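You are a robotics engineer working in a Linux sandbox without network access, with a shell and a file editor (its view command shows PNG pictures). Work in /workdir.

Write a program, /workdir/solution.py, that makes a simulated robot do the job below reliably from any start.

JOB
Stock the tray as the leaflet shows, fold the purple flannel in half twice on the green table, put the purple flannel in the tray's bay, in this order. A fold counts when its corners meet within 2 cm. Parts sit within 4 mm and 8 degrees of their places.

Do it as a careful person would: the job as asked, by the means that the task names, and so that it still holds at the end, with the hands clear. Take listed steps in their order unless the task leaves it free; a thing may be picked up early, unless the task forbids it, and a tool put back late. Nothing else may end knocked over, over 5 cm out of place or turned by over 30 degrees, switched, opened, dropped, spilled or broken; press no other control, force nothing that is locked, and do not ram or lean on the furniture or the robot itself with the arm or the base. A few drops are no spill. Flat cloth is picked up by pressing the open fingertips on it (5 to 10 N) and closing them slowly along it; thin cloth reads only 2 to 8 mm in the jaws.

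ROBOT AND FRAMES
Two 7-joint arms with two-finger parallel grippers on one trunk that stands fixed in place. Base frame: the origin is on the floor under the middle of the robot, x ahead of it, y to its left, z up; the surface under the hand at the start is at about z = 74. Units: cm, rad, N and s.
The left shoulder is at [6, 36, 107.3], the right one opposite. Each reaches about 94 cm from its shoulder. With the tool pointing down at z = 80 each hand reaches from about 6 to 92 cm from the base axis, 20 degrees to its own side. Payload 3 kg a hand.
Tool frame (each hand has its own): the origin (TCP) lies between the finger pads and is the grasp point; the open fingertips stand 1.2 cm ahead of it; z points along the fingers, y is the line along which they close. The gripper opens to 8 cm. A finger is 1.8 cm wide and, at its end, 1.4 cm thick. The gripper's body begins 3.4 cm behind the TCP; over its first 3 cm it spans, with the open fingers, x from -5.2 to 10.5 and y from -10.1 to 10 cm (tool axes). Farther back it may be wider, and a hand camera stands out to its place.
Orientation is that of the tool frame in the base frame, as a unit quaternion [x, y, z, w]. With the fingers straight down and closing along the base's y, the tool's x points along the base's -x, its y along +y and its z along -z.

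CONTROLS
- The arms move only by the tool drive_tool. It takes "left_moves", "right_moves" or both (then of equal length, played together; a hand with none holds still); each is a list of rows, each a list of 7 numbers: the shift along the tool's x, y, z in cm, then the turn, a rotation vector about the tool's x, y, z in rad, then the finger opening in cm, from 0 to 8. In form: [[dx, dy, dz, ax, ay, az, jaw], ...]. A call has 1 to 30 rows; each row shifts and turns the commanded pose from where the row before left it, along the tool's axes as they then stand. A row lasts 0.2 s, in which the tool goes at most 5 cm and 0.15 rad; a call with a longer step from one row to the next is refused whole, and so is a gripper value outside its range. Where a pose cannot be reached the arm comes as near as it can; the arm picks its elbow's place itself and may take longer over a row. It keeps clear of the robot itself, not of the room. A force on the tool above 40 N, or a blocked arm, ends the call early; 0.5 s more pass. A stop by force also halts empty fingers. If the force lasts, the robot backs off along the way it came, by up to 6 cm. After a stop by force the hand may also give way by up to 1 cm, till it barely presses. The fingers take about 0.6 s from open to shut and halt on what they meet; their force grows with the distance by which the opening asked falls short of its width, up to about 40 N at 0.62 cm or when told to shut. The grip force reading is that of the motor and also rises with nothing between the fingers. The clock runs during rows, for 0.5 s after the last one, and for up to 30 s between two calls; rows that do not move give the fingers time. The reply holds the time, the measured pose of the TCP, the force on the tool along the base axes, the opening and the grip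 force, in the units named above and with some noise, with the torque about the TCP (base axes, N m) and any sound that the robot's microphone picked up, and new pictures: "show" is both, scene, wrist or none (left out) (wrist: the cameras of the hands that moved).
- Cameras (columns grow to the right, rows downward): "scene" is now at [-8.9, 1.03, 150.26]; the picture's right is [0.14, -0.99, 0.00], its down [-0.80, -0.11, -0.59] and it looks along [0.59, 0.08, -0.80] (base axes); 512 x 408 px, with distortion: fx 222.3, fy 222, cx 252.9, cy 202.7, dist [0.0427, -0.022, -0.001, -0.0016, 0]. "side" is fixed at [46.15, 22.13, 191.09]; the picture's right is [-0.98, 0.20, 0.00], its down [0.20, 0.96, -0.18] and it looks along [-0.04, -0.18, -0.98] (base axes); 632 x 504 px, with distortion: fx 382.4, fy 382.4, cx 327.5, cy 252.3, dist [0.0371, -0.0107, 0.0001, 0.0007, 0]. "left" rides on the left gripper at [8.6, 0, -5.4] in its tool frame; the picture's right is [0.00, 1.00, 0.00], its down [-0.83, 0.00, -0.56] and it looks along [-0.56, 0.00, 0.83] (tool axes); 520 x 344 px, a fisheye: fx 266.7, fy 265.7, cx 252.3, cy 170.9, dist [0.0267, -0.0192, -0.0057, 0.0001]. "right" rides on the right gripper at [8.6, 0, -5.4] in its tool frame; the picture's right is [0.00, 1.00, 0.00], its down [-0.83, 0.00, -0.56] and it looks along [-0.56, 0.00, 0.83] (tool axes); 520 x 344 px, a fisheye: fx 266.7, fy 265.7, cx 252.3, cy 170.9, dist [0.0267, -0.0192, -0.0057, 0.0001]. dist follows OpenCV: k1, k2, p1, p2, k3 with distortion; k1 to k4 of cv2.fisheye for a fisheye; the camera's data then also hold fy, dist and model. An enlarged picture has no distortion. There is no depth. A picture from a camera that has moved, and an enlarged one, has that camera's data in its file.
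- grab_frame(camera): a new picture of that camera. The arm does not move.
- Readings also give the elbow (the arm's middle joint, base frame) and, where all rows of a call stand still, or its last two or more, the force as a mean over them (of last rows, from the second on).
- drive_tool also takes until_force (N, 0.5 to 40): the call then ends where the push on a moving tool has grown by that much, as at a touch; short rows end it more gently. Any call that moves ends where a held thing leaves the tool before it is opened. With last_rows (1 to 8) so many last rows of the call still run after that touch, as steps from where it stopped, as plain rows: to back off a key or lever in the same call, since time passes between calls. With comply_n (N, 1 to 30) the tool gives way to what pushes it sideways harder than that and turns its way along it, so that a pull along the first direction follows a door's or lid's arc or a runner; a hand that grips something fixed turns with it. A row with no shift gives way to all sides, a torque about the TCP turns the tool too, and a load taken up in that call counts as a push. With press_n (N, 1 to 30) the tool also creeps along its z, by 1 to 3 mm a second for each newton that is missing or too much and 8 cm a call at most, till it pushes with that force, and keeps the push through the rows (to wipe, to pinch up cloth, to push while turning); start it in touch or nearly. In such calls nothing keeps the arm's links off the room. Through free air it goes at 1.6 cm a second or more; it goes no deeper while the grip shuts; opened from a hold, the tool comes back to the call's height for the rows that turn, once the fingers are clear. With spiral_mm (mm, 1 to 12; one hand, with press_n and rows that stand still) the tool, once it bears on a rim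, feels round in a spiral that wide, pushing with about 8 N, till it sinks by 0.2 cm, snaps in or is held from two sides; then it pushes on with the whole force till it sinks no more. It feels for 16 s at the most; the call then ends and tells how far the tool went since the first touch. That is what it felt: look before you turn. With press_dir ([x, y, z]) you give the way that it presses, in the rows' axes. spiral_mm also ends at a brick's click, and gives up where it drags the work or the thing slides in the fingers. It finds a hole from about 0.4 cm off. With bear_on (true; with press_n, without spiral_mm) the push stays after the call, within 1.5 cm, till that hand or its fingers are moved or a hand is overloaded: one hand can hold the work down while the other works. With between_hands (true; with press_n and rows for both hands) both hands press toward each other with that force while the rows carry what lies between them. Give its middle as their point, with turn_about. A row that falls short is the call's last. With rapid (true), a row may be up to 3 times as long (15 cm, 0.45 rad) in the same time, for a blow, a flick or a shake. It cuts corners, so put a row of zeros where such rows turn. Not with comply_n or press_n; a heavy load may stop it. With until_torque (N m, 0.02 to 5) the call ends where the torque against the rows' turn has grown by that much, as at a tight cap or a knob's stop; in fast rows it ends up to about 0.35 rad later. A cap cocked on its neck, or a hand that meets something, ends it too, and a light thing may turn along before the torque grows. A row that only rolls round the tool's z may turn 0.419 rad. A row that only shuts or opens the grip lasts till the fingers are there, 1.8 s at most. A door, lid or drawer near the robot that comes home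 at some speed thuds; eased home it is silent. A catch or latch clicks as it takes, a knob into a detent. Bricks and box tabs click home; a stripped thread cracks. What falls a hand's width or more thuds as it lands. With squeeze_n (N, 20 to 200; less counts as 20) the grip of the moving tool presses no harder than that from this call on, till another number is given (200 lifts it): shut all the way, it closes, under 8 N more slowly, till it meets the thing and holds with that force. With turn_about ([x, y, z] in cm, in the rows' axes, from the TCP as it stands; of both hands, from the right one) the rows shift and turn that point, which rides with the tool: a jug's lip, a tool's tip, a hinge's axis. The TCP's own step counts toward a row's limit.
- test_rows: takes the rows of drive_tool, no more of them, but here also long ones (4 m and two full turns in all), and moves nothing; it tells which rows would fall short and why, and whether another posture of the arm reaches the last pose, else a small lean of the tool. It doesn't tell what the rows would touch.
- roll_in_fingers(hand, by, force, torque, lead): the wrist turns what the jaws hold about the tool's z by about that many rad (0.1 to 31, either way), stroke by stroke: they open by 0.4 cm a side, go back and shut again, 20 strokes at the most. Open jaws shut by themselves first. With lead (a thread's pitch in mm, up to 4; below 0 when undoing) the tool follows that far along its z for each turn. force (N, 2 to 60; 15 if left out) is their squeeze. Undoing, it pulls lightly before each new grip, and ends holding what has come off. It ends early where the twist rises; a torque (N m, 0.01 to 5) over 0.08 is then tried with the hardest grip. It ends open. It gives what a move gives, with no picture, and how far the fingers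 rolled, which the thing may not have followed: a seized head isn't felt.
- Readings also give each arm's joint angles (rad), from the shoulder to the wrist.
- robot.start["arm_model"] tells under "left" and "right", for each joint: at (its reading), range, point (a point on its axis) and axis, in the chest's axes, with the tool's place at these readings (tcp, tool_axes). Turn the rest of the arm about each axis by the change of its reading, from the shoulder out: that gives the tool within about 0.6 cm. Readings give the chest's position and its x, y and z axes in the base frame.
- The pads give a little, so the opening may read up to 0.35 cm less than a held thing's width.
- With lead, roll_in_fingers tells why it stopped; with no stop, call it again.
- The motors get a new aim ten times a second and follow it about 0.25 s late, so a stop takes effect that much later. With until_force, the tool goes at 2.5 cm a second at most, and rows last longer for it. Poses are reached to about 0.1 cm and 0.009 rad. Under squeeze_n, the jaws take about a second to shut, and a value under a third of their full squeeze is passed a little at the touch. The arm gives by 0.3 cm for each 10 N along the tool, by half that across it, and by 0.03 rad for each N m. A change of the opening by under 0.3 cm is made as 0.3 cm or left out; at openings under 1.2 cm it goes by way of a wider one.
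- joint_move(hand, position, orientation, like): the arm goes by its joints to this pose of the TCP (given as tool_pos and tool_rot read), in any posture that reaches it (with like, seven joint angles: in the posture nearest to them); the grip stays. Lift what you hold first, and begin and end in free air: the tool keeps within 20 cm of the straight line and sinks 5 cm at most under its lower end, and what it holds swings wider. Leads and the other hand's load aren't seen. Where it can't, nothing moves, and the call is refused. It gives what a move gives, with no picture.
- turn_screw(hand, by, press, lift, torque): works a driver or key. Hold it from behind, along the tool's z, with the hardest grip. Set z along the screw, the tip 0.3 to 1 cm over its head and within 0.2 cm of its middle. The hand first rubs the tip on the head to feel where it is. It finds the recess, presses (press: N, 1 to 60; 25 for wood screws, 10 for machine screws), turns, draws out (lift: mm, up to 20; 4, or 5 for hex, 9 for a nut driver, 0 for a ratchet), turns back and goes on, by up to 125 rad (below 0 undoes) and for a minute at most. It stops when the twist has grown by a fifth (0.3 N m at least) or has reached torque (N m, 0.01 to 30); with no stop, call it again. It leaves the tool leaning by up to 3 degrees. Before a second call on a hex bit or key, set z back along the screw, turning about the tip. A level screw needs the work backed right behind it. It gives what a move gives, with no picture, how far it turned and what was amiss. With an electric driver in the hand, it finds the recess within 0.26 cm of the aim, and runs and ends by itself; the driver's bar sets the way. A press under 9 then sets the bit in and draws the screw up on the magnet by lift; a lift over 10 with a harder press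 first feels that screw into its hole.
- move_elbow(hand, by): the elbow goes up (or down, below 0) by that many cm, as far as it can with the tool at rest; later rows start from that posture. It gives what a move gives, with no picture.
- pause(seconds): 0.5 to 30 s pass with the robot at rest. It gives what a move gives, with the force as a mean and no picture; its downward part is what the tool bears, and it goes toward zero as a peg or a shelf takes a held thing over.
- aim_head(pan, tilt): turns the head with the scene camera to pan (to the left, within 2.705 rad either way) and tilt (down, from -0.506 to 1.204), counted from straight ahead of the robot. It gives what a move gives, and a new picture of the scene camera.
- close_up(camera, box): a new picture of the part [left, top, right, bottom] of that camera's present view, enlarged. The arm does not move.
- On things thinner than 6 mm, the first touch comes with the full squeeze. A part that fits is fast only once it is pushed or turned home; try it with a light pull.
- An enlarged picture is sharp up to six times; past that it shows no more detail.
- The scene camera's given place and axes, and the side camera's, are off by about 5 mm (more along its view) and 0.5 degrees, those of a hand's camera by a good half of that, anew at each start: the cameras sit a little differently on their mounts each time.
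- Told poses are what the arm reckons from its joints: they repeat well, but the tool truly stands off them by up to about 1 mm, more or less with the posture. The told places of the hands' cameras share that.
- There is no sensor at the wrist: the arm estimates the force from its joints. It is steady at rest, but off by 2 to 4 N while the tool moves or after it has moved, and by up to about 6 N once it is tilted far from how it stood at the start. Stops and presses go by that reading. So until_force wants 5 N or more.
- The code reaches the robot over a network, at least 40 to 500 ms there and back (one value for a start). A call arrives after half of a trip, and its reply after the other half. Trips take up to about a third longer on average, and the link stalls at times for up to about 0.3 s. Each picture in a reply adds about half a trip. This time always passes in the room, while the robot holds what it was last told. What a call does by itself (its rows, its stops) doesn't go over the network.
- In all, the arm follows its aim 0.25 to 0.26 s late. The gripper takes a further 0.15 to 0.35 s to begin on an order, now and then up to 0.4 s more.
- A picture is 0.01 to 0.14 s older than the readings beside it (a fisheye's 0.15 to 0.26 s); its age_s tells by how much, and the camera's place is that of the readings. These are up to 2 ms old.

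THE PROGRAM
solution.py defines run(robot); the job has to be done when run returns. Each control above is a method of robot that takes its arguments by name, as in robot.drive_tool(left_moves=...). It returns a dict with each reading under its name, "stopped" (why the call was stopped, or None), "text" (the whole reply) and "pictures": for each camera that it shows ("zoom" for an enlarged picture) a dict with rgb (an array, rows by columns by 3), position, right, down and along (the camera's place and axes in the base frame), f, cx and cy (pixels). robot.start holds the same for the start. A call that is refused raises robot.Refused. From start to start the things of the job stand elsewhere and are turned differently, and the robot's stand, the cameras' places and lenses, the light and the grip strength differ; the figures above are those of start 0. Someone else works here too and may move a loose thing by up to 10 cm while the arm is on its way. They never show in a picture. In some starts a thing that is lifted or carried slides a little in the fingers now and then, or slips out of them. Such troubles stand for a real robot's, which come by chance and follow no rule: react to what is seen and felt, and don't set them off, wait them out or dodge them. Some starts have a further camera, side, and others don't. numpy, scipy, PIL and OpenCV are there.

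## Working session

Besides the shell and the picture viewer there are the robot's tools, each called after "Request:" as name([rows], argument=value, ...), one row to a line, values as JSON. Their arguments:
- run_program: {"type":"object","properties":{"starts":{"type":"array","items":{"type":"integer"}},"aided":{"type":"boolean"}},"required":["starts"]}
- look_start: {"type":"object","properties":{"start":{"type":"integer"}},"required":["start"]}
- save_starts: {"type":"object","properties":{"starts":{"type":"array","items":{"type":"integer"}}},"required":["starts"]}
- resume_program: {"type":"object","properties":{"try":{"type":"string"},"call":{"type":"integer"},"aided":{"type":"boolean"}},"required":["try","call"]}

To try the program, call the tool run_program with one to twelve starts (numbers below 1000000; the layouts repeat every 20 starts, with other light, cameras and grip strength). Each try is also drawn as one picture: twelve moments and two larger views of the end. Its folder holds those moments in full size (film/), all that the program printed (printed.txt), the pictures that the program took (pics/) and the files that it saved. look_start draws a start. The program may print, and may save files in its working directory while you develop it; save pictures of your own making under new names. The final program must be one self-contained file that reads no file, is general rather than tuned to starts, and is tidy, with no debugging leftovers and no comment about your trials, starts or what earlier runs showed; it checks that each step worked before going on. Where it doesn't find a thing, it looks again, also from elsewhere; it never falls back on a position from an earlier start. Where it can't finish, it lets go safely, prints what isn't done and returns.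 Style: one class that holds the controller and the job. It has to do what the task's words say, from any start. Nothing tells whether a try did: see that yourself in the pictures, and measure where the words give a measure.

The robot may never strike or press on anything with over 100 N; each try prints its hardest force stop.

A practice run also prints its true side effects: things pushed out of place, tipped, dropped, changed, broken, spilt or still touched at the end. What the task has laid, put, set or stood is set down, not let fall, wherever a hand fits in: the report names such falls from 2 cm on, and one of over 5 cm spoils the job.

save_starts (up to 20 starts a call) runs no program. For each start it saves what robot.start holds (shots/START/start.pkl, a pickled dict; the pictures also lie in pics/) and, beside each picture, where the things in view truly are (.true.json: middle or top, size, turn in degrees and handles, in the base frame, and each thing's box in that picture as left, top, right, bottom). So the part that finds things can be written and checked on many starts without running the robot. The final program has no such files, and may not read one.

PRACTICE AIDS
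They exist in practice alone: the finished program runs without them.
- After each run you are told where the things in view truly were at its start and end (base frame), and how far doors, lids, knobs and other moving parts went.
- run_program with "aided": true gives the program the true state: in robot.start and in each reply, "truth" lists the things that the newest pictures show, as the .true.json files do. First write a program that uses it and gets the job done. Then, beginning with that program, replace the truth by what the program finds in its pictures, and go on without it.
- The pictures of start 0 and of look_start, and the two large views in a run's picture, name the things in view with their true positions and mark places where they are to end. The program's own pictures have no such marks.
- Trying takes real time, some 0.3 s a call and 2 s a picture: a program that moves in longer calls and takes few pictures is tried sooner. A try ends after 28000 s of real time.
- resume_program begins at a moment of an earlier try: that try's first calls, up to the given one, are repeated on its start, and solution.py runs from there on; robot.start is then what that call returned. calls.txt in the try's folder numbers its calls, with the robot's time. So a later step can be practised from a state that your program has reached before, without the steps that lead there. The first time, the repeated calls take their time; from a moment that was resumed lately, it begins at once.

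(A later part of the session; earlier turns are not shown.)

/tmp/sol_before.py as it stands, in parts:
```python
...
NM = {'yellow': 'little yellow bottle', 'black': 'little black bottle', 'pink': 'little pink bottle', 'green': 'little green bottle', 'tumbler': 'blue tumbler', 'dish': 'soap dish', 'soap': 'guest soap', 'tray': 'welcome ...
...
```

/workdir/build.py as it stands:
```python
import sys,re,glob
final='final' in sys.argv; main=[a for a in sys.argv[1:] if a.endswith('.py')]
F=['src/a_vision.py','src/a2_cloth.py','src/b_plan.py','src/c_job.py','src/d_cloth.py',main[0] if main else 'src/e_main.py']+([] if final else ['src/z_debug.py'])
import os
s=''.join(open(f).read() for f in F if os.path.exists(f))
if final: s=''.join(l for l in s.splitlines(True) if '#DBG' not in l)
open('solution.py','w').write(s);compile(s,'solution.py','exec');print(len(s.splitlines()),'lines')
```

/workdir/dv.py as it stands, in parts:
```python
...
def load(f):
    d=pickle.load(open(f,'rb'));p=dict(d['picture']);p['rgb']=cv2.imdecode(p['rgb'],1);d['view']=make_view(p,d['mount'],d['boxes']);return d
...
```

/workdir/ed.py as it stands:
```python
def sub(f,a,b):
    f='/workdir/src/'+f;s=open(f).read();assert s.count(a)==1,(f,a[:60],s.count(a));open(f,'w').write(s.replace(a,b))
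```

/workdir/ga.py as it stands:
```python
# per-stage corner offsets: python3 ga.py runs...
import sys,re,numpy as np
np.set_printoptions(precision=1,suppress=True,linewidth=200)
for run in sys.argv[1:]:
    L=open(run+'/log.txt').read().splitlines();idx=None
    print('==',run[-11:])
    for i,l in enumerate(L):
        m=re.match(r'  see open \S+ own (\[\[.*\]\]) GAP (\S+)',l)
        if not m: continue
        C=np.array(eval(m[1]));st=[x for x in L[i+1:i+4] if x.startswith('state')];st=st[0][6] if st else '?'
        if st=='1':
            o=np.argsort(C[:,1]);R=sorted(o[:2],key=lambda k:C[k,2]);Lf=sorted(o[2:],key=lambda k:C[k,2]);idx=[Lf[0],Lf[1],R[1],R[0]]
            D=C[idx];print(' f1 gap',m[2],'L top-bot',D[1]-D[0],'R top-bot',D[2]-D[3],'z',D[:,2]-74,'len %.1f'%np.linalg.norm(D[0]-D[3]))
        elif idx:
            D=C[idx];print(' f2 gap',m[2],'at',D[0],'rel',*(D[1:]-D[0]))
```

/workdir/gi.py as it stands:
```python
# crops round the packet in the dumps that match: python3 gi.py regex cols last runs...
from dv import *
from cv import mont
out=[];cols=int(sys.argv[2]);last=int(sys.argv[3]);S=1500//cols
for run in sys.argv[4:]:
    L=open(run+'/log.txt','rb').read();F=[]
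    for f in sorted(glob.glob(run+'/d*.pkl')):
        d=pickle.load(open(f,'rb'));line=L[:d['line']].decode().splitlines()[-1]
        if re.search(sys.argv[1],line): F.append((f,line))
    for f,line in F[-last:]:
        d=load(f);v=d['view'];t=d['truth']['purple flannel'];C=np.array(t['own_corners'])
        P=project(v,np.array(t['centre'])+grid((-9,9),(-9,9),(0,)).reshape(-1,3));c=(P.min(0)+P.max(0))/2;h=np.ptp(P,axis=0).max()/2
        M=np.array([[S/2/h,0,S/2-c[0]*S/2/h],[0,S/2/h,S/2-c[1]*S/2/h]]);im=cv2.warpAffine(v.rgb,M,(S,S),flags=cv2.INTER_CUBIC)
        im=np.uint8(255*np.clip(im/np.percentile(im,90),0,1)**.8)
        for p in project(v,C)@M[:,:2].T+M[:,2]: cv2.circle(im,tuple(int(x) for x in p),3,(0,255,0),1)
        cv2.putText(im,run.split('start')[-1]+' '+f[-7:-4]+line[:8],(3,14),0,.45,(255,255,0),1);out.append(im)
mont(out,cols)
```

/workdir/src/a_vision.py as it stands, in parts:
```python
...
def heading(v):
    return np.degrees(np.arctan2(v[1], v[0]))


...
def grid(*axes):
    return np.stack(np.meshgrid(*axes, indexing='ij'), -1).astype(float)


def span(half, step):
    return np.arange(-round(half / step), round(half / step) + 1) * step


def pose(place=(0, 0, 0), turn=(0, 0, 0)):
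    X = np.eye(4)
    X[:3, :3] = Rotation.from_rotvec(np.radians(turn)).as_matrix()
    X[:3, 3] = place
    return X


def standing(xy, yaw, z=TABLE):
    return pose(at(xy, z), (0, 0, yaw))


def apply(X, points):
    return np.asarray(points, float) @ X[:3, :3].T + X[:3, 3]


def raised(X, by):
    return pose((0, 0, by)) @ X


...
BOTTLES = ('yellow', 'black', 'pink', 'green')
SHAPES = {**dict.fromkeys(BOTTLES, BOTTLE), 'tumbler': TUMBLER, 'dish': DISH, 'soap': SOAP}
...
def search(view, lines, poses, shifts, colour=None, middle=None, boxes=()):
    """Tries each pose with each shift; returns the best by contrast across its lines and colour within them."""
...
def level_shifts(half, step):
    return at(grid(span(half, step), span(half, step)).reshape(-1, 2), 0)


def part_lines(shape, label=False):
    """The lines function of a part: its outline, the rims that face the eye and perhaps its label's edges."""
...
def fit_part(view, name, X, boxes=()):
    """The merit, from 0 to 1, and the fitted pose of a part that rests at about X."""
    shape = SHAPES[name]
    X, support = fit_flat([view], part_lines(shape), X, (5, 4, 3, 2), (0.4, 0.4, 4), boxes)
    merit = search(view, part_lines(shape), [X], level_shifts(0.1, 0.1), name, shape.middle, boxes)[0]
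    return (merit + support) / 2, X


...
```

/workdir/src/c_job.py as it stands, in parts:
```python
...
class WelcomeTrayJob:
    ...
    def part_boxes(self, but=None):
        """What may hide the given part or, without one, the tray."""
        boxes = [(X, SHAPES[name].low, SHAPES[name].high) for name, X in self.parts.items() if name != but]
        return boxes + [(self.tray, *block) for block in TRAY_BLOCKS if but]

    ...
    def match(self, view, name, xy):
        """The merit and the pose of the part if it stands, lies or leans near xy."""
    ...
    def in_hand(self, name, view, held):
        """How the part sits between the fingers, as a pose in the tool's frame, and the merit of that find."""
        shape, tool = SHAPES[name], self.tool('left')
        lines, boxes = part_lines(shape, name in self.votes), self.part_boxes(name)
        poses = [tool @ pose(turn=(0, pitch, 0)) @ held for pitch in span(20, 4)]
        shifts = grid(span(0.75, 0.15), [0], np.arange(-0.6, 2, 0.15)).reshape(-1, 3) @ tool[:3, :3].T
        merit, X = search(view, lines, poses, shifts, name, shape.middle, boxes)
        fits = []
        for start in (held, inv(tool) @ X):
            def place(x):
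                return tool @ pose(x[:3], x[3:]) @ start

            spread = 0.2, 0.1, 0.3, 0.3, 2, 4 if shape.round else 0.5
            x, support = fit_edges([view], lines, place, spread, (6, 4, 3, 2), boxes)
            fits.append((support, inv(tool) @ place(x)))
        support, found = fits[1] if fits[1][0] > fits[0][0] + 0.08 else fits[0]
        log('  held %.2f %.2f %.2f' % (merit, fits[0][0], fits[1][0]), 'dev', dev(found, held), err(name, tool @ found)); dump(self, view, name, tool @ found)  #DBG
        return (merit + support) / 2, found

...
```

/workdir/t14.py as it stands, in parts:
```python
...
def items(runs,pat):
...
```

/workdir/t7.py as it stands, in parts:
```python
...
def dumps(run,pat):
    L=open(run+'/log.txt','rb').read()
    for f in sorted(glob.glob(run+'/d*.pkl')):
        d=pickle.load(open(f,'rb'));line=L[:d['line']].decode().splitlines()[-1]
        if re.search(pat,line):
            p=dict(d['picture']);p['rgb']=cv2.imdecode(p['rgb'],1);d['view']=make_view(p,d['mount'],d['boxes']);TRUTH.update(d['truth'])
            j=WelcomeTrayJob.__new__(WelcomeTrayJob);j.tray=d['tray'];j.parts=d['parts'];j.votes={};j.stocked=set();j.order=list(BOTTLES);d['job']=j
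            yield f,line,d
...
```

```bash
cd /workdir; cp -r src src_bak8; cat > p1.py <<'EOF'
from ed import sub
sub('c_job.py',"np.arange(-0.6, 2, 0.15)","np.arange(-0.6, 3.7, 0.15)")
EOF
python3 p1.py; python3 build.py; cat > t8.py <<'EOF'
from t7 import *
import time
out=[]
def log(*a): out.append(' '.join(map(str,a)))
import t7; t7.log=log
for run in sys.argv[1:]:
    for f,line,d in dumps(run,'  held'):
        j=d['job'];j.tool=lambda h:d['tool'][h];name=d['name']
        if name in BOTTLES: j.votes[name]=0
        j.parts={k:v for k,v in j.parts.items()}
        held=inv(d['tool']['left'])@d['X'];t=time.time()
        m,found=j.in_hand(name,d['view'],held)
        if abs(found[2,3]-held[2,3])>0.4: print(run[-3:],f[-8:],name,line,'\n    ->',out[-1],'%.1fs'%(time.time()-t))
EOF
time python3 t8.py runs/041_start133 runs/041_start125 runs/040_start12[1236]
```

```text
2028 lines
real	0m27.599s
user	0m26.942s
sys	0m0.324s
```

```bash
cd /workdir; cat > t8.py <<'EOF'
from t7 import *
for f,line,d in dumps('runs/041_start133','  held 0.6[789] 0.[467][01]|held 0.67 0.70'):
    j=d['job'];j.tool=lambda h:d['tool'][h];name=d['name'];tool=d['tool']['left'];view=d['view'];shape=SHAPES[name]
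    if name!='yellow': continue
    print(f,line)
    held=inv(tool)@d['X'];j.votes[name]=0
    t=TRUTH[NM[name]];X0=standing(np.array(t['centre'])[:2],heading(d['X'][:,0]),t['centre'][2]-shape.middle[2]);print((inv(tool)@X0)[:3,3],held[:3,3])
    for lab in (True,False):
        lines=part_lines(shape,lab)
        print([round(search(view,lines,[raised(X0,dz)],level_shifts(.3,.15),name,shape.middle,j.part_boxes(name))[0],2) for dz in np.arange(-.6,3.3,.3)])
        print([round(fit_part(view,name,raised(X0,dz),j.part_boxes(name))[0],2) for dz in np.arange(-.6,3.3,.3)])
    j.in_hand(name,view,held)
EOF
python3 t8.py
```

```text
runs/041_start133/d027.pkl   held 0.67 0.70 0.75 dev [ 0.   -0.03 -0.15][ 0. -3.  1.] E[ 0.1  -0.05  0.05] y-0 t3/0
[-0.06  0.07  5.19] [-0.24 -0.05  5.14]
[np.float64(0.54), np.float64(0.59), np.float64(0.63), np.float64(0.67), np.float64(0.61), np.float64(0.57), np.float64(0.54), np.float64(0.54), np.float64(0.53), np.float64(0.56), np.float64(0.58), np.float64(0.59), np.float64(0.55)]
[np.float64(0.47), np.float64(0.6), np.float64(0.6), np.float64(0.6), np.float64(0.54), np.float64(0.5), np.float64(0.44), np.float64(0.4), np.float64(0.46), np.float64(0.53), np.float64(0.58), np.float64(0.6), np.float64(0.55)]
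[np.float64(0.62), np.float64(0.68), np.float64(0.67), np.float64(0.65), np.float64(0.6), np.float64(0.48), np.float64(0.44), np.float64(0.38), np.float64(0.37), np.float64(0.53), np.float64(0.54), np.float64(0.52), np.float64(0.43)]
[np.float64(0.47), np.float64(0.6), np.float64(0.6), np.float64(0.6), np.float64(0.54), np.float64(0.5), np.float64(0.44), np.float64(0.4), np.float64(0.46), np.float64(0.53), np.float64(0.58), np.float64(0.6), np.float64(0.55)]
  held 0.67 0.75 0.78 dev [ 0.07 -0.01 -0.19][ 0.  2. -1.] E[ 0.06 -0.16  0.23] y0 t0/0
runs/041_start133/d066.pkl   held 0.68 0.41 0.58 dev [-0.23 -0.05 -0.59][ 0. 14. -1.] E[0.47 0.28 2.62] y-2 t14/1
[0.64 0.07 7.29] [ 1.05 -0.08  4.55]
[np.float64(0.61), np.float64(0.73), np.float64(0.76), np.float64(0.71), np.float64(0.65), np.float64(0.57), np.float64(0.47), np.float64(0.53), np.float64(0.55), np.float64(0.54), np.float64(0.52), np.float64(0.57), np.float64(0.52)]
[np.float64(0.53), np.float64(0.58), np.float64(0.68), np.float64(0.57), np.float64(0.52), np.float64(0.46), np.float64(0.34), np.float64(0.36), np.float64(0.37), np.float64(0.42), np.float64(0.38), np.float64(0.37), np.float64(0.43)]
[np.float64(0.7), np.float64(0.77), np.float64(0.82), np.float64(0.79), np.float64(0.63), np.float64(0.55), np.float64(0.47), np.float64(0.48), np.float64(0.41), np.float64(0.38), np.float64(0.34), np.float64(0.3), np.float64(0.27)]
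[np.float64(0.53), np.float64(0.58), np.float64(0.68), np.float64(0.57), np.float64(0.52), np.float64(0.46), np.float64(0.34), np.float64(0.36), np.float64(0.37), np.float64(0.42), np.float64(0.38), np.float64(0.37), np.float64(0.43)]
  held 0.69 0.60 0.37 dev [ 0.03 -0.01  0.  ][-0. -1. -0.] E[0.45 0.26 2.62] y-2 t13/1
runs/041_start133/d068.pkl   held 0.69 0.60 0.64 dev [ 0.14  0.01 -0.3 ][-0. -0.  2.] E[ 0.1  -0.04  2.98] y-3 t1/4
[ 1.93 -0.02  7.14] [ 1.16 -0.04  4.26]
[np.float64(0.64), np.float64(0.68), np.float64(0.73), np.float64(0.65), np.float64(0.63), np.float64(0.49), np.float64(0.46), np.float64(0.59), np.float64(0.52), np.float64(0.49), np.float64(0.61), np.float64(0.63), np.float64(0.59)]
[np.float64(0.57), np.float64(0.53), np.float64(0.69), np.float64(0.57), np.float64(0.51), np.float64(0.41), np.float64(0.37), np.float64(0.45), np.float64(0.47), np.float64(0.48), np.float64(0.51), np.float64(0.51), np.float64(0.47)]
[np.float64(0.76), np.float64(0.73), np.float64(0.81), np.float64(0.7), np.float64(0.64), np.float64(0.49), np.float64(0.43), np.float64(0.48), np.float64(0.4), np.float64(0.48), np.float64(0.45), np.float64(0.43), np.float64(0.38)]
[np.float64(0.57), np.float64(0.53), np.float64(0.69), np.float64(0.57), np.float64(0.51), np.float64(0.41), np.float64(0.37), np.float64(0.45), np.float64(0.47), np.float64(0.48), np.float64(0.51), np.float64(0.51), np.float64(0.47)]
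  held 0.68 0.62 0.50 dev [ 0.12  0.   -0.12][-0. -1.  0.] E[-0.01 -0.13  3.06] y-3 t1/4
runs/041_start133/d070.pkl   held 0.67 0.70 0.69 dev [0.26 0.01 0.01][-0. -0. -1.] E[-0.04 -0.13  2.67] y-4 t0/3
[1.9  0.03 6.9 ] [ 1.39 -0.01  4.27]
[np.float64(0.6), np.float64(0.67), np.float64(0.74), np.float64(0.65), np.float64(0.62), np.float64(0.56), np.float64(0.6), np.float64(0.59), np.float64(0.57), np.float64(0.53), np.float64(0.57), np.float64(0.69), np.float64(0.58)]
[np.float64(0.53), np.float64(0.55), np.float64(0.59), np.float64(0.52), np.float64(0.49), np.float64(0.39), np.float64(0.42), np.float64(0.44), np.float64(0.51), np.float64(0.43), np.float64(0.49), np.float64(0.54), np.float64(0.48)]
[np.float64(0.7), np.float64(0.77), np.float64(0.8), np.float64(0.72), np.float64(0.66), np.float64(0.57), np.float64(0.55), np.float64(0.49), np.float64(0.56), np.float64(0.48), np.float64(0.43), np.float64(0.36), np.float64(0.34)]
[np.float64(0.53), np.float64(0.55), np.float64(0.59), np.float64(0.52), np.float64(0.49), np.float64(0.39), np.float64(0.42), np.float64(0.44), np.float64(0.51), np.float64(0.43), np.float64(0.49), np.float64(0.54), np.float64(0.48)]
  held 0.71 0.72 0.51 dev [ 0.05  0.   -0.05][-0. -1. -0.] E[-0.08 -0.17  2.71] y-4 t1/3
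```

```bash
cd /workdir; cat > t8.py <<'EOF'
from t7 import *
for f,line,d in dumps('runs/041_start133','  held 0.68 0.41'):
    j=d['job'];j.tool=lambda h:d['tool'][h];name=d['name'];tool=d['tool']['left'];view=d['view'];shape=SHAPES[name]
    print(f,line);j.votes[name]=0
    held=inv(tool)@d['X'];held=inv(pose((-.23,-.05,-.59),(0,14,-1)))@held;print(held)
    j.in_hand(name,view,held)
    t=TRUTH[NM[name]];print(t, tool)
EOF
python3 t8.py; sed -n 140,155p runs/041_start133/log.txt; sed -n 140,156p src/a_vision.py
```

```text
runs/041_start133/d066.pkl   held 0.68 0.41 0.58 dev [-0.23 -0.05 -0.59][ 0. 14. -1.] E[0.47 0.28 2.62] y-2 t14/1
[[ 0.76  0.64 -0.    0.  ]
 [ 0.64 -0.76  0.   -0.02]
 [ 0.   -0.   -1.    5.3 ]
 [ 0.    0.    0.    1.  ]]
  held 0.69 0.40 0.48 dev [ 0.03 -0.09  0.08][0. 2. 0.] E[0.5  0.25 1.91] y-2 t2/1
{'name': 'little yellow bottle', 'centre': [41.9, 36.7, 81.2], 'size': [2.7, 2.7, 8.0], 'yaw': -87.0, 'tilt': 1, 'foot_top_z': [77.1, 85.2]} [[-0.76 -0.66  0.01 42.39]
 [-0.66  0.76 -0.   37.08]
 [-0.   -0.01 -1.   84.49]
 [ 0.    0.    0.    1.  ]]
  held 0.92 0.71 0.65 dev [ 0.12 -0.04 -0.17][-0.  2.  0.] E[ 0.1  -0.06  0.12] y-146 t2/1
  down (0, 0) above 0.12 [1.2, -0.3, 3.2]
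  sight yellow 0.82 E[0.02 0.01 0.  ] y-140 t0/0
  check [  1.81 -19.95  -0.6 ] turn 36.2 doubt 64
yellow t 361.6
  plan cost 1.5 pitch 0 yaw 6 place yaw -30
  sight yellow 0.77 E[0.01 0.   0.  ] y74 t0/0
  plan cost 1.7 pitch 0 yaw -80 place yaw 30
  sight yellow 0.85 E[-0.06  0.01  0.  ] y-0 t0/0
  plan cost 2.2 pitch 0 yaw -144 place yaw 40
  sight yellow 0.80 E[-0.05  0.06  0.  ] y1 t0/0
  held 0.70 0.67 0.69 dev [-0.01 -0.02 -0.15][-0.  1.  2.] E[-0.09  0.07  0.11] y-0 t1/0
  label turn -0 doubt 2 E[-0.13  0.03  0.  ] y1 t0/0
  grip 2.62 35.3
  held 0.68 0.41 0.58 dev [-0.23 -0.05 -0.59][ 0. 14. -1.] E[0.47 0.28 2.62] y-2 t14/1
  tray 0.92 E[0.32 0.16 0.  ] y1 t0/0
    wall = [ring(half[0], half[1], min(half[1], 0.8 if half[0] > half[1] else 9), z, 16)
            for z in np.linspace(0, height, int(height) + 2)]
    return SimpleNamespace(pieces=pieces, rims=rims, half=half, height=height, round=half[0] == half[1],
                           low=np.array([-half[0], -half[1], 0]), high=np.array([*half, height]),
                           middle=np.array([0, 0, height / 2]), skin=np.vstack(wall))


BOTTLE = make_shape([[disc(1.25, 0), disc(1.32, 0.1), disc(1.32, 6), disc(1, 6.7)], [disc(1, 6.7), disc(1, 8)]],
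                    [disc(1, 8)], (1.33, 1.33), 8)
TUMBLER = make_shape([[disc(2.45, 0), disc(2.7, 8)]], [disc(2.7, 8), disc(2.44, 8)], (2.7, 2.7), 8)
DISH = make_shape([[ring(3.5, 2.3, 0.8, 0), ring(3.65, 2.45, 0.9, 0.25), ring(3.7, 2.5, 0.9, 2)]],
                  [ring(3.7, 2.5, 0.9, 2), ring(3.44, 2.24, 0.65, 2)], (3.7, 2.5), 2)
SOAP = make_shape([[ring(2.8 - inset, 1.8 - inset, 0.6 - inset, z) for inset, z in
                    ((0.45, 0), (0.13, 0.13), (0, 0.45), (0, 1.95), (0.13, 2.27), (0.45, 2.4))]], [], (2.8, 1.8), 2.4)
BOTTLES = ('yellow', 'black', 'pink', 'green')
SHAPES = {**dict.fromkeys(BOTTLES, BOTTLE), 'tumbler': TUMBLER, 'dish': DISH, 'soap': SOAP}
LABEL_ARC, LABEL_RADIUS, LABEL_LOW, LABEL_HIGH = 75, 1.35, 2.5, 5.5
```

```bash
cd /workdir; cat > p1.py <<'EOF'
from ed import sub
sub('c_job.py',"""        poses = [tool @ pose(turn=(0, pitch, 0)) @ held for pitch in span(20, 4)]
        shifts = grid(span(0.75, 0.15), [0], np.arange(-0.6, 3.7, 0.15))""","""        poses = [tool @ pose((0, 0, slid), (0, pitch, 0)) @ held for pitch in span(20, 4) for slid in (0, 1.2, 2.4)]
        shifts = grid(span(0.9, 0.15), [0], span(0.6, 0.15))""")
EOF
python3 p1.py; python3 build.py; python3 t8.py | head -7;  cat > t9.py <<'EOF'
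from t7 import *
import time
out=[]
def log(*a): out.append(' '.join(map(str,a)))
import t7; t7.log=log
n=0
for run in sys.argv[1:]:
    for f,line,d in dumps(run,'  held'):
        j=d['job'];j.tool=lambda h:d['tool'][h];name=d['name']
        if name in BOTTLES: j.votes[name]=0
        held=inv(d['tool']['left'])@d['X'];t=time.time();n+=1
        m,found=j.in_hand(name,d['view'],held)
        if abs(found[2,3]-held[2,3])>0.4: print(run[-3:],f[-8:],name,line,'\n    ->',out[-1],'%.1fs'%(time.time()-t))
print(n)
EOF
time python3 t9.py runs/041_start1{33,25,27,29,30} runs/040_start12[12368]
```

```text
2028 lines
runs/041_start133/d066.pkl   held 0.68 0.41 0.58 dev [-0.23 -0.05 -0.59][ 0. 14. -1.] E[0.47 0.28 2.62] y-2 t14/1
[[ 0.76  0.64 -0.    0.  ]
 [ 0.64 -0.76  0.   -0.02]
 [ 0.   -0.   -1.    5.3 ]
 [ 0.    0.    0.    1.  ]]
  held 0.75 0.40 0.76 dev [ 0.5  -0.05  2.03][-1.  0. -1.] E[ 0.15  0.   -0.04] y-1 t0/1
{'name': 'little yellow bottle', 'centre': [41.9, 36.7, 81.2], 'size': [2.7, 2.7, 8.0], 'yaw': -87.0, 'tilt': 1, 'foot_top_z': [77.1, 85.2]} [[-0.76 -0.66  0.01 42.39]
133 d066.pkl yellow   held 0.68 0.41 0.58 dev [-0.23 -0.05 -0.59][ 0. 14. -1.] E[0.47 0.28 2.62] y-2 t14/1 
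    ->   held 0.74 0.60 0.73 dev [0.55 0.   2.68][ -1. -13.   0.] E[ 0.18  0.02 -0.07] y-1 t1/1 0.1s
203
real	0m48.039s
user	0m47.700s
sys	0m0.268s
```

```bash
cd /workdir; for r in runs/041_start{127,129,130,132,136,137,140,141}; do python3 ga.py $r | head -4 | cut -c1-120; done; diff <(grep "end = last" src_bak7/d_cloth.py) <(grep "end = last" src/d_cloth.py); for r in runs/040_start*; do grep "^state 2" $r/log.txt | tail -1 | cut -c1-120; done
```

```text
== 41_start127
 f1 gap 0.92 L top-bot [-0.2 -0.2  0.6] R top-bot [0.2 0.9 0.6] z [1.4 2.  0.9 0.3] len 29.4
 f2 gap 1.32 at [36.4  2.2 74.6] rel [-0.3 -0.1  0.6] [ 0.1 -0.2  2.1] [-0.2 -1.3  2.3]
 f2 gap 1.39 at [ 40.6 -11.7  74.5] rel [ 0.  -0.3  0.6] [0.2 0.  2.1] [ 1.3 -0.5  2.4]
== 41_start129
 f1 gap 1.79 L top-bot [0.5 0.8 0.2] R top-bot [-0.8  1.6  0.9] z [0.3 0.5 1.2 0.3] len 29.6
 f2 gap 1.14 at [43.9  1.1 74.3] rel [0.5 0.8 0.1] [-0.2  1.1  1.5] [0.7 0.9 2.8]
 f2 gap 1.08 at [ 46.7 -17.   74.3] rel [-0.5  0.7  0. ] [-0.9 -0.3  1.6] [-0.5  0.6  2.9]
== 41_start130
 f1 gap 0.82 L top-bot [0.4 0.  0.6] R top-bot [-0.2  0.8  0.9] z [0.3 0.9 1.3 0.4] len 29.5
 f2 gap 1.20 at [38.7  2.9 74.3] rel [0.2 0.1 0.5] [0.3 0.2 1.5] [ 0.3 -1.   2.4]
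 f2 gap 1.36 at [ 40.5 -11.9  74.3] rel [0.  0.2 0.5] [0.  0.2 1.5] [ 1.3 -0.2  2.3]
== 41_start132
 f1 gap 0.67 L top-bot [ 0.2 -0.4  0.6] R top-bot [-0.3  0.6  0.5] z [0.3 0.9 0.9 0.4] len 29.7
 f2 gap 1.12 at [39.9 -6.9 74.3] rel [-0.2 -0.2  0.5] [-0.2  0.4  1.8] [ 0.  -0.7  2.2]
 f2 gap 1.12 at [ 40.7 -21.4  74.3] rel [ 0.2 -0.3  0.5] [-0.2 -0.4  1.8] [ 0.9 -0.2  2.2]
== 41_start136
 f1 gap 0.51 L top-bot [0.2 0.1 0.6] R top-bot [-0.1  0.5  0.6] z [0.7 1.3 0.9 0.3] len 29.4
 f2 gap 1.12 at [37.1  2.4 74.3] rel [0.  0.  0.6] [0.1 1.  1.6] [ 0.3 -0.1  2.7]
 f2 gap 1.30 at [ 39.6 -11.7  74.3] rel [ 0.  -0.1  0.6] [-0.9  0.2  1.7] [0.4 0.1 2.7]
== 41_start137
 f1 gap 1.30 L top-bot [ 1.1 -0.7  1.7] R top-bot [0.2 0.6 0.5] z [0.3 2.  1.  0.5] len 29.7
 f2 gap 1.36 at [38.3 -4.6 74.3] rel [ 0.9 -0.6  0.6] [-0.2  0.2  1.5] [-0.3 -1.   1.6]
 f2 gap 1.35 at [ 40.9 -16.7  74.3] rel [0.8 0.7 0.6] [-0.1 -0.3  1.4] [ 1.1 -0.5  1.6]
== 41_start140
 f1 gap 1.42 L top-bot [0.3 0.3 0.5] R top-bot [-1.1  0.9  1.3] z [0.5 1.  1.7 0.4] len 29.4
 f2 gap 1.53 at [37.1 -5.7 74.3] rel [0.3 0.3 0.5] [0.3 1.  1.4] [ 1.1 -0.3  2.4]
 f2 gap 1.48 at [ 39.3 -22.1  74.3] rel [-0.2  0.2  0.5] [-0.8  0.2  1.1] [0.5 0.9 2.3]
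== 41_start141
 f1 gap 1.58 L top-bot [0.9 1.  1.6] R top-bot [-0.9  1.3  0.1] z [0.3 1.9 0.4 0.3] len 29.4
 f2 gap 1.61 at [50.5  5.7 74.3] rel [0.6 1.1 0.9] [-0.2  0.5  2.2] [1.4 0.7 2.3]
 f2 gap 1.41 at [ 50.8 -11.5  74.3] rel [-1.1  0.6  0.8] [-0.4 -0.3  2.1] [-0.6  1.1  2.2]
1c1
<         end = last + (SIDE / 4 - 0.15) * along - 3.35 * across
---
>         end = last + (SIDE / 4 - 0.15) * along - 3.6 * across
state 2 t 555.3 area 258 [16.49 17.07] fill 0.92 beyond -1.5 [ 0.03 -6.99] 179
state 2 t 1022.5 area 234 [15.97 15.67] fill 0.94 beyond -0.9 [ 0.03 -8.71] -177
state 2 t 938.0 area 240 [16.08 16.11] fill 0.93 beyond -0.6 [ 0.1  -8.42] -178
state 2 t 518.1 area 250 [15.91 16.79] fill 0.94 beyond -1.3 [-0.07 -6.9 ] 178
state 2 t 679.3 area 262 [16.   17.67] fill 0.93 beyond -0.1 [-0.64 -6.49] -175
state 2 t 888.6 area 230 [15.48 15.52] fill 0.96 beyond -0.7 [-0.3  -8.88] 179
state 2 t 911.7 area 235 [15.94 15.4 ] fill 0.96 beyond -0.8 [ 0.19 -8.8 ] -179
state 2 t 583.6 area 244 [15.84 16.36] fill 0.94 beyond -0.9 [ 0.26 -8.14] 179
state 2 t 497.9 area 266 [15.71 17.45] fill 0.97 beyond -1.1 [ 0.24 -7.4 ] 179
state 2 t 594.6 area 248 [16.15 16.32] fill 0.94 beyond -0.5 [-0.27 -8.15] -173
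state 2 t 524.4 area 257 [15.69 17.72] fill 0.93 beyond -0.9 [ 0.04 -6.74] 179
```

```bash
cd /workdir; cat > t10.py <<'EOF'
from t7 import *
for run in sorted(glob.glob('runs/040_start*')):
    D=list(dumps(run,'  see .*GAP'))
    if len(D)<3: continue
    for f,line,d in D[-2:]:
        t=d['truth'];tr=t['welcome tray'];X=standing(tr['centre'],tr['yaw']+90,74);C=apply(inv(X),np.array(t['purple flannel']['own_corners']))
        print(run[-3:],C[C[:,2].argsort()].round(1).tolist(),t['purple flannel'].get('size'),t['purple flannel'].get('foot_top_z'))
EOF
python3 t10.py; python3 gi.py 'see .*GAP' 4 1 runs/040_start{122,123,128,131,121,124,134,97,126,135,99}
```

```text
121 [[6.5, -39.1, 0.3], [7.0, -38.7, 0.8], [7.2, -38.4, 2.5], [6.8, -39.9, 2.6]] None None
121 [[5.5, -13.0, 0.9], [6.3, -12.9, 1.4], [7.1, -12.5, 2.7], [5.9, -14.6, 3.2]] None None
122 [[8.1, -38.3, 0.3], [8.0, -38.7, 0.8], [8.3, -39.3, 1.9], [7.8, -38.5, 2.7]] None None
122 [[7.0, -15.9, 1.1], [7.0, -14.3, 1.4], [7.4, -14.6, 2.4], [7.3, -13.4, 3.5]] None None
123 [[5.6, -38.8, 0.3], [6.7, -39.2, 0.4], [6.7, -40.2, 2.3], [6.6, -38.6, 2.3]] None None
123 [[7.0, -13.0, 0.9], [5.5, -15.7, 1.7], [7.8, -11.9, 2.6], [7.4, -14.1, 2.9]] None None
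124 [[6.6, -38.9, 0.3], [6.5, -38.9, 0.9], [6.1, -40.1, 1.2], [6.9, -39.0, 2.3]] None None
124 [[5.6, -13.5, 0.9], [5.5, -13.7, 1.4], [5.7, -15.0, 1.6], [6.9, -13.8, 2.9]] None None
126 [[7.1, -38.4, 0.3], [7.3, -38.6, 1.0], [7.0, -38.6, 2.6], [7.0, -40.0, 2.7]] None None
126 [[6.5, -10.9, 0.9], [7.0, -11.7, 1.5], [6.8, -14.2, 2.8], [7.0, -12.6, 3.0]] None None
128 [[7.6, -38.7, 0.3], [8.1, -37.7, 0.3], [8.0, -39.2, 1.0], [7.3, -39.3, 2.6]] None None
128 [[6.9, -15.9, 1.0], [6.2, -15.2, 1.5], [6.8, -15.2, 1.9], [6.4, -14.2, 3.2]] None None
131 [[8.3, -38.2, 0.3], [7.8, -38.8, 0.4], [8.4, -39.2, 0.9], [8.0, -39.1, 2.2]] None None
131 [[7.1, -15.8, 1.2], [6.6, -14.5, 1.4], [7.2, -14.6, 1.9], [6.9, -14.2, 2.9]] None None
134 [[6.2, -40.0, 0.3], [6.2, -40.0, 0.9], [6.6, -40.5, 1.9], [6.5, -39.2, 2.4]] None None
134 [[7.0, -14.2, 0.9], [6.7, -14.6, 1.4], [7.0, -15.5, 2.4], [7.2, -13.9, 2.9]] None None
135 [[6.8, -38.9, 0.3], [6.8, -39.1, 0.8], [6.8, -40.6, 1.4], [5.8, -39.6, 2.0]] None None
135 [[7.3, -12.4, 0.9], [6.7, -13.3, 1.0], [7.0, -15.8, 1.1], [6.6, -14.6, 2.2]] None None
t97 [[7.0, -39.1, 0.3], [6.6, -38.8, 0.9], [6.6, -39.8, 2.6], [7.3, -38.6, 2.6]] None None
t97 [[6.8, -13.3, 0.9], [6.6, -12.9, 1.5], [7.8, -12.9, 2.8], [6.8, -14.7, 2.9]] None None
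t99 [[8.5, -39.0, 0.3], [8.2, -36.9, 0.5], [7.5, -37.4, 0.9], [8.0, -37.9, 1.9]] None None
t99 [[6.8, -15.0, 0.9], [7.1, -11.3, 1.1], [6.7, -11.9, 1.4], [7.1, -13.6, 2.3]] None None
```

View /workdir/v/a.png

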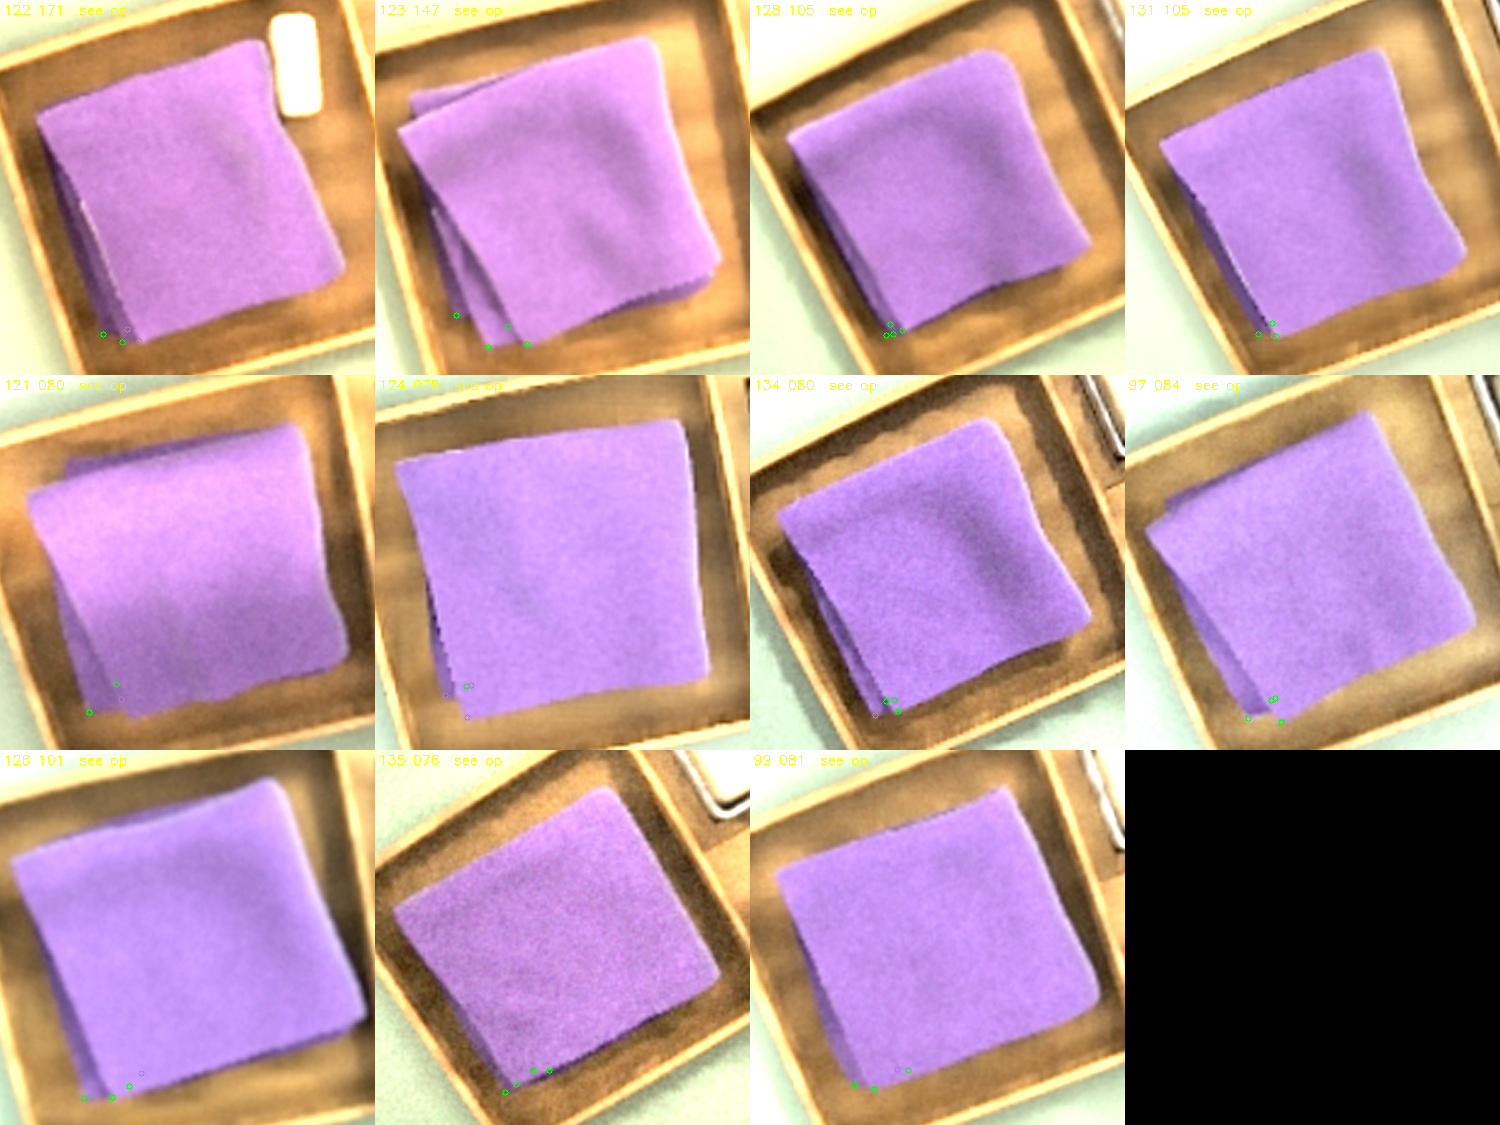

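```bash
cd /workdir; cat > t11.py <<'EOF'
import re,glob,numpy as np
R={1:[],2:[]}
for r in sorted(glob.glob('runs/03[3-9]*')+glob.glob('runs/04*')):
    try: L=open(r+'/log.txt').read().splitlines()
    except: continue
    g=None;prev=None
    for l in L:
        m=re.search(r'  see .*GAP (\S+)',l)
        if m: g=float(m[1])
        m=re.match(r'state (\d) t \S+ area (\d+) \[\s*(\S+)\s+(\S+)\s*\] fill (\S+) beyond (\S+)',l)
        if m:
            s=int(m[1])
            if s and g is not None and prev!=s: R[s].append((g,float(m[3]),float(m[4]),float(m[5]),int(m[2]),r[5:]))
            prev=s;g=None
for s in R:
    print(s,len(R[s]))
    A=np.array([x[:5] for x in R[s]]);ok=A[:,0]<=1.7
    print(' ok',ok.sum(),np.percentile(A[ok,1:],[0,5,50,95,100],axis=0).T.round(2).tolist())
    for x in sorted(R[s]):
        if x[0]>1.7: print(x)
EOF
python3 t11.py
```

```text
1 21
 ok 18 [[14.77, 14.94, 15.26, 15.51, 15.57], [30.35, 30.53, 30.82, 31.44, 31.55], [0.96, 0.97, 0.98, 0.98, 0.98], [437.0, 448.05, 460.0, 473.15, 474.0]]
(1.79, 14.95, 31.2, 0.97, 454, '041_start129')
(3.49, 13.8, 31.64, 0.97, 423, '041_start139')
(4.56, 13.75, 30.76, 0.95, 404, '041_start138')
2 21
 ok 16 [[15.2, 15.22, 15.5, 15.66, 15.77], [15.74, 15.8, 15.99, 16.32, 16.43], [0.95, 0.95, 0.96, 0.97, 0.97], [231.0, 234.0, 239.0, 242.25, 243.0]]
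(1.78, 15.52, 16.02, 0.95, 237, '040_start123')
(1.9, 15.47, 16.47, 0.97, 247, '040_start135')
(1.91, 15.54, 16.62, 0.95, 246, '040_start99')
(4.61, 13.74, 15.6, 0.96, 206, '041_start138')
(11.59, 14.14, 17.11, 0.93, 224, '041_start139')
```

```bash
cd /workdir; cat > t11.py <<'EOF'
import re,glob,numpy as np
for r in sorted(glob.glob('runs/04*')):
    L=open(r+'/log.txt').read().splitlines()
    import pickle
    for i,l in enumerate(L):
        m=re.match(r"    end \[.*'left': array\(\[\s*(\S+),\s*(\S+)\s*\]\), 'right': array\(\[\s*(\S+),\s*(\S+)\s*\]",l)
        if m:
            d=pickle.load(open(sorted(glob.glob(r+'/d*.pkl'))[-1],'rb'));near=max(d['tray'][0,3]-21,37)
            g=next((x.split('GAP')[1] for x in L[i:i+4] if 'GAP' in x),'')
            ly=[x for x in L[i-8:i] if 'lying' in x][0];C=np.array(eval(ly.split('own')[1]))
            a=[x for x in L[:i] if x.startswith('state')][-1].split()[5]
            print(r[5:],'near %.1f'%near,'tips %.1f %.1f'%(float(m[1])-near,float(m[3])-near),'true',(C[C[:,2].argsort()[:2],0]-near).round(1),'area',a,'gap',g)
EOF
python3 t11.py
```

```text
040_start121 near 49.5 tips -0.6 0.8 true [ 1.3 -0.4] area 674 gap  0.58
040_start122 near 39.6 tips 0.6 -0.1 true [0.8 0.3] area 893 gap  0.71
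040_start124 near 37.0 tips 0.0 1.0 true [1.5 0.4] area 886 gap  0.89
040_start126 near 39.6 tips -0.2 1.7 true [ 1.9 -0.1] area 794 gap  1.58
040_start131 near 44.5 tips 0.4 -0.2 true [0.3 1. ] area 904 gap  1.14
040_start134 near 39.5 tips 0.2 0.7 true [0.4 0.8] area 891 gap  0.82
040_start97 near 39.5 tips -0.5 -0.1 true [-0.2  0.4] area 699 gap  0.86
040_start99 near 39.4 tips 1.8 0.4 true [1.1 2.6] area 905 gap  1.00
041_start127 near 39.5 tips -1.2 0.6 true [1.  0.8] area 885 gap  0.92
041_start129 near 44.4 tips 0.0 -0.3 true [0.1 1.9] area 867 gap  1.79
041_start130 near 39.5 tips -0.3 -0.3 true [0.1 0.4] area 910 gap  0.82
041_start132 near 39.4 tips 0.5 0.1 true [0.8 0.6] area 884 gap  0.67
041_start136 near 37.0 tips 0.2 0.6 true [0.9 0.8] area 900 gap  0.51
041_start138 near 37.0 tips 1.8 1.1 true [2.5 1.6] area 787 gap  4.56
041_start139 near 39.5 tips 3.1 2.3 true [6.5 6.4] area 822 gap  3.49
041_start140 near 37.0 tips -0.1 -0.7 true [0.  0.7] area 896 gap  1.42
041_start141 near 49.4 tips 1.7 0.2 true [2.1 0.5] area 763 gap  1.58
```

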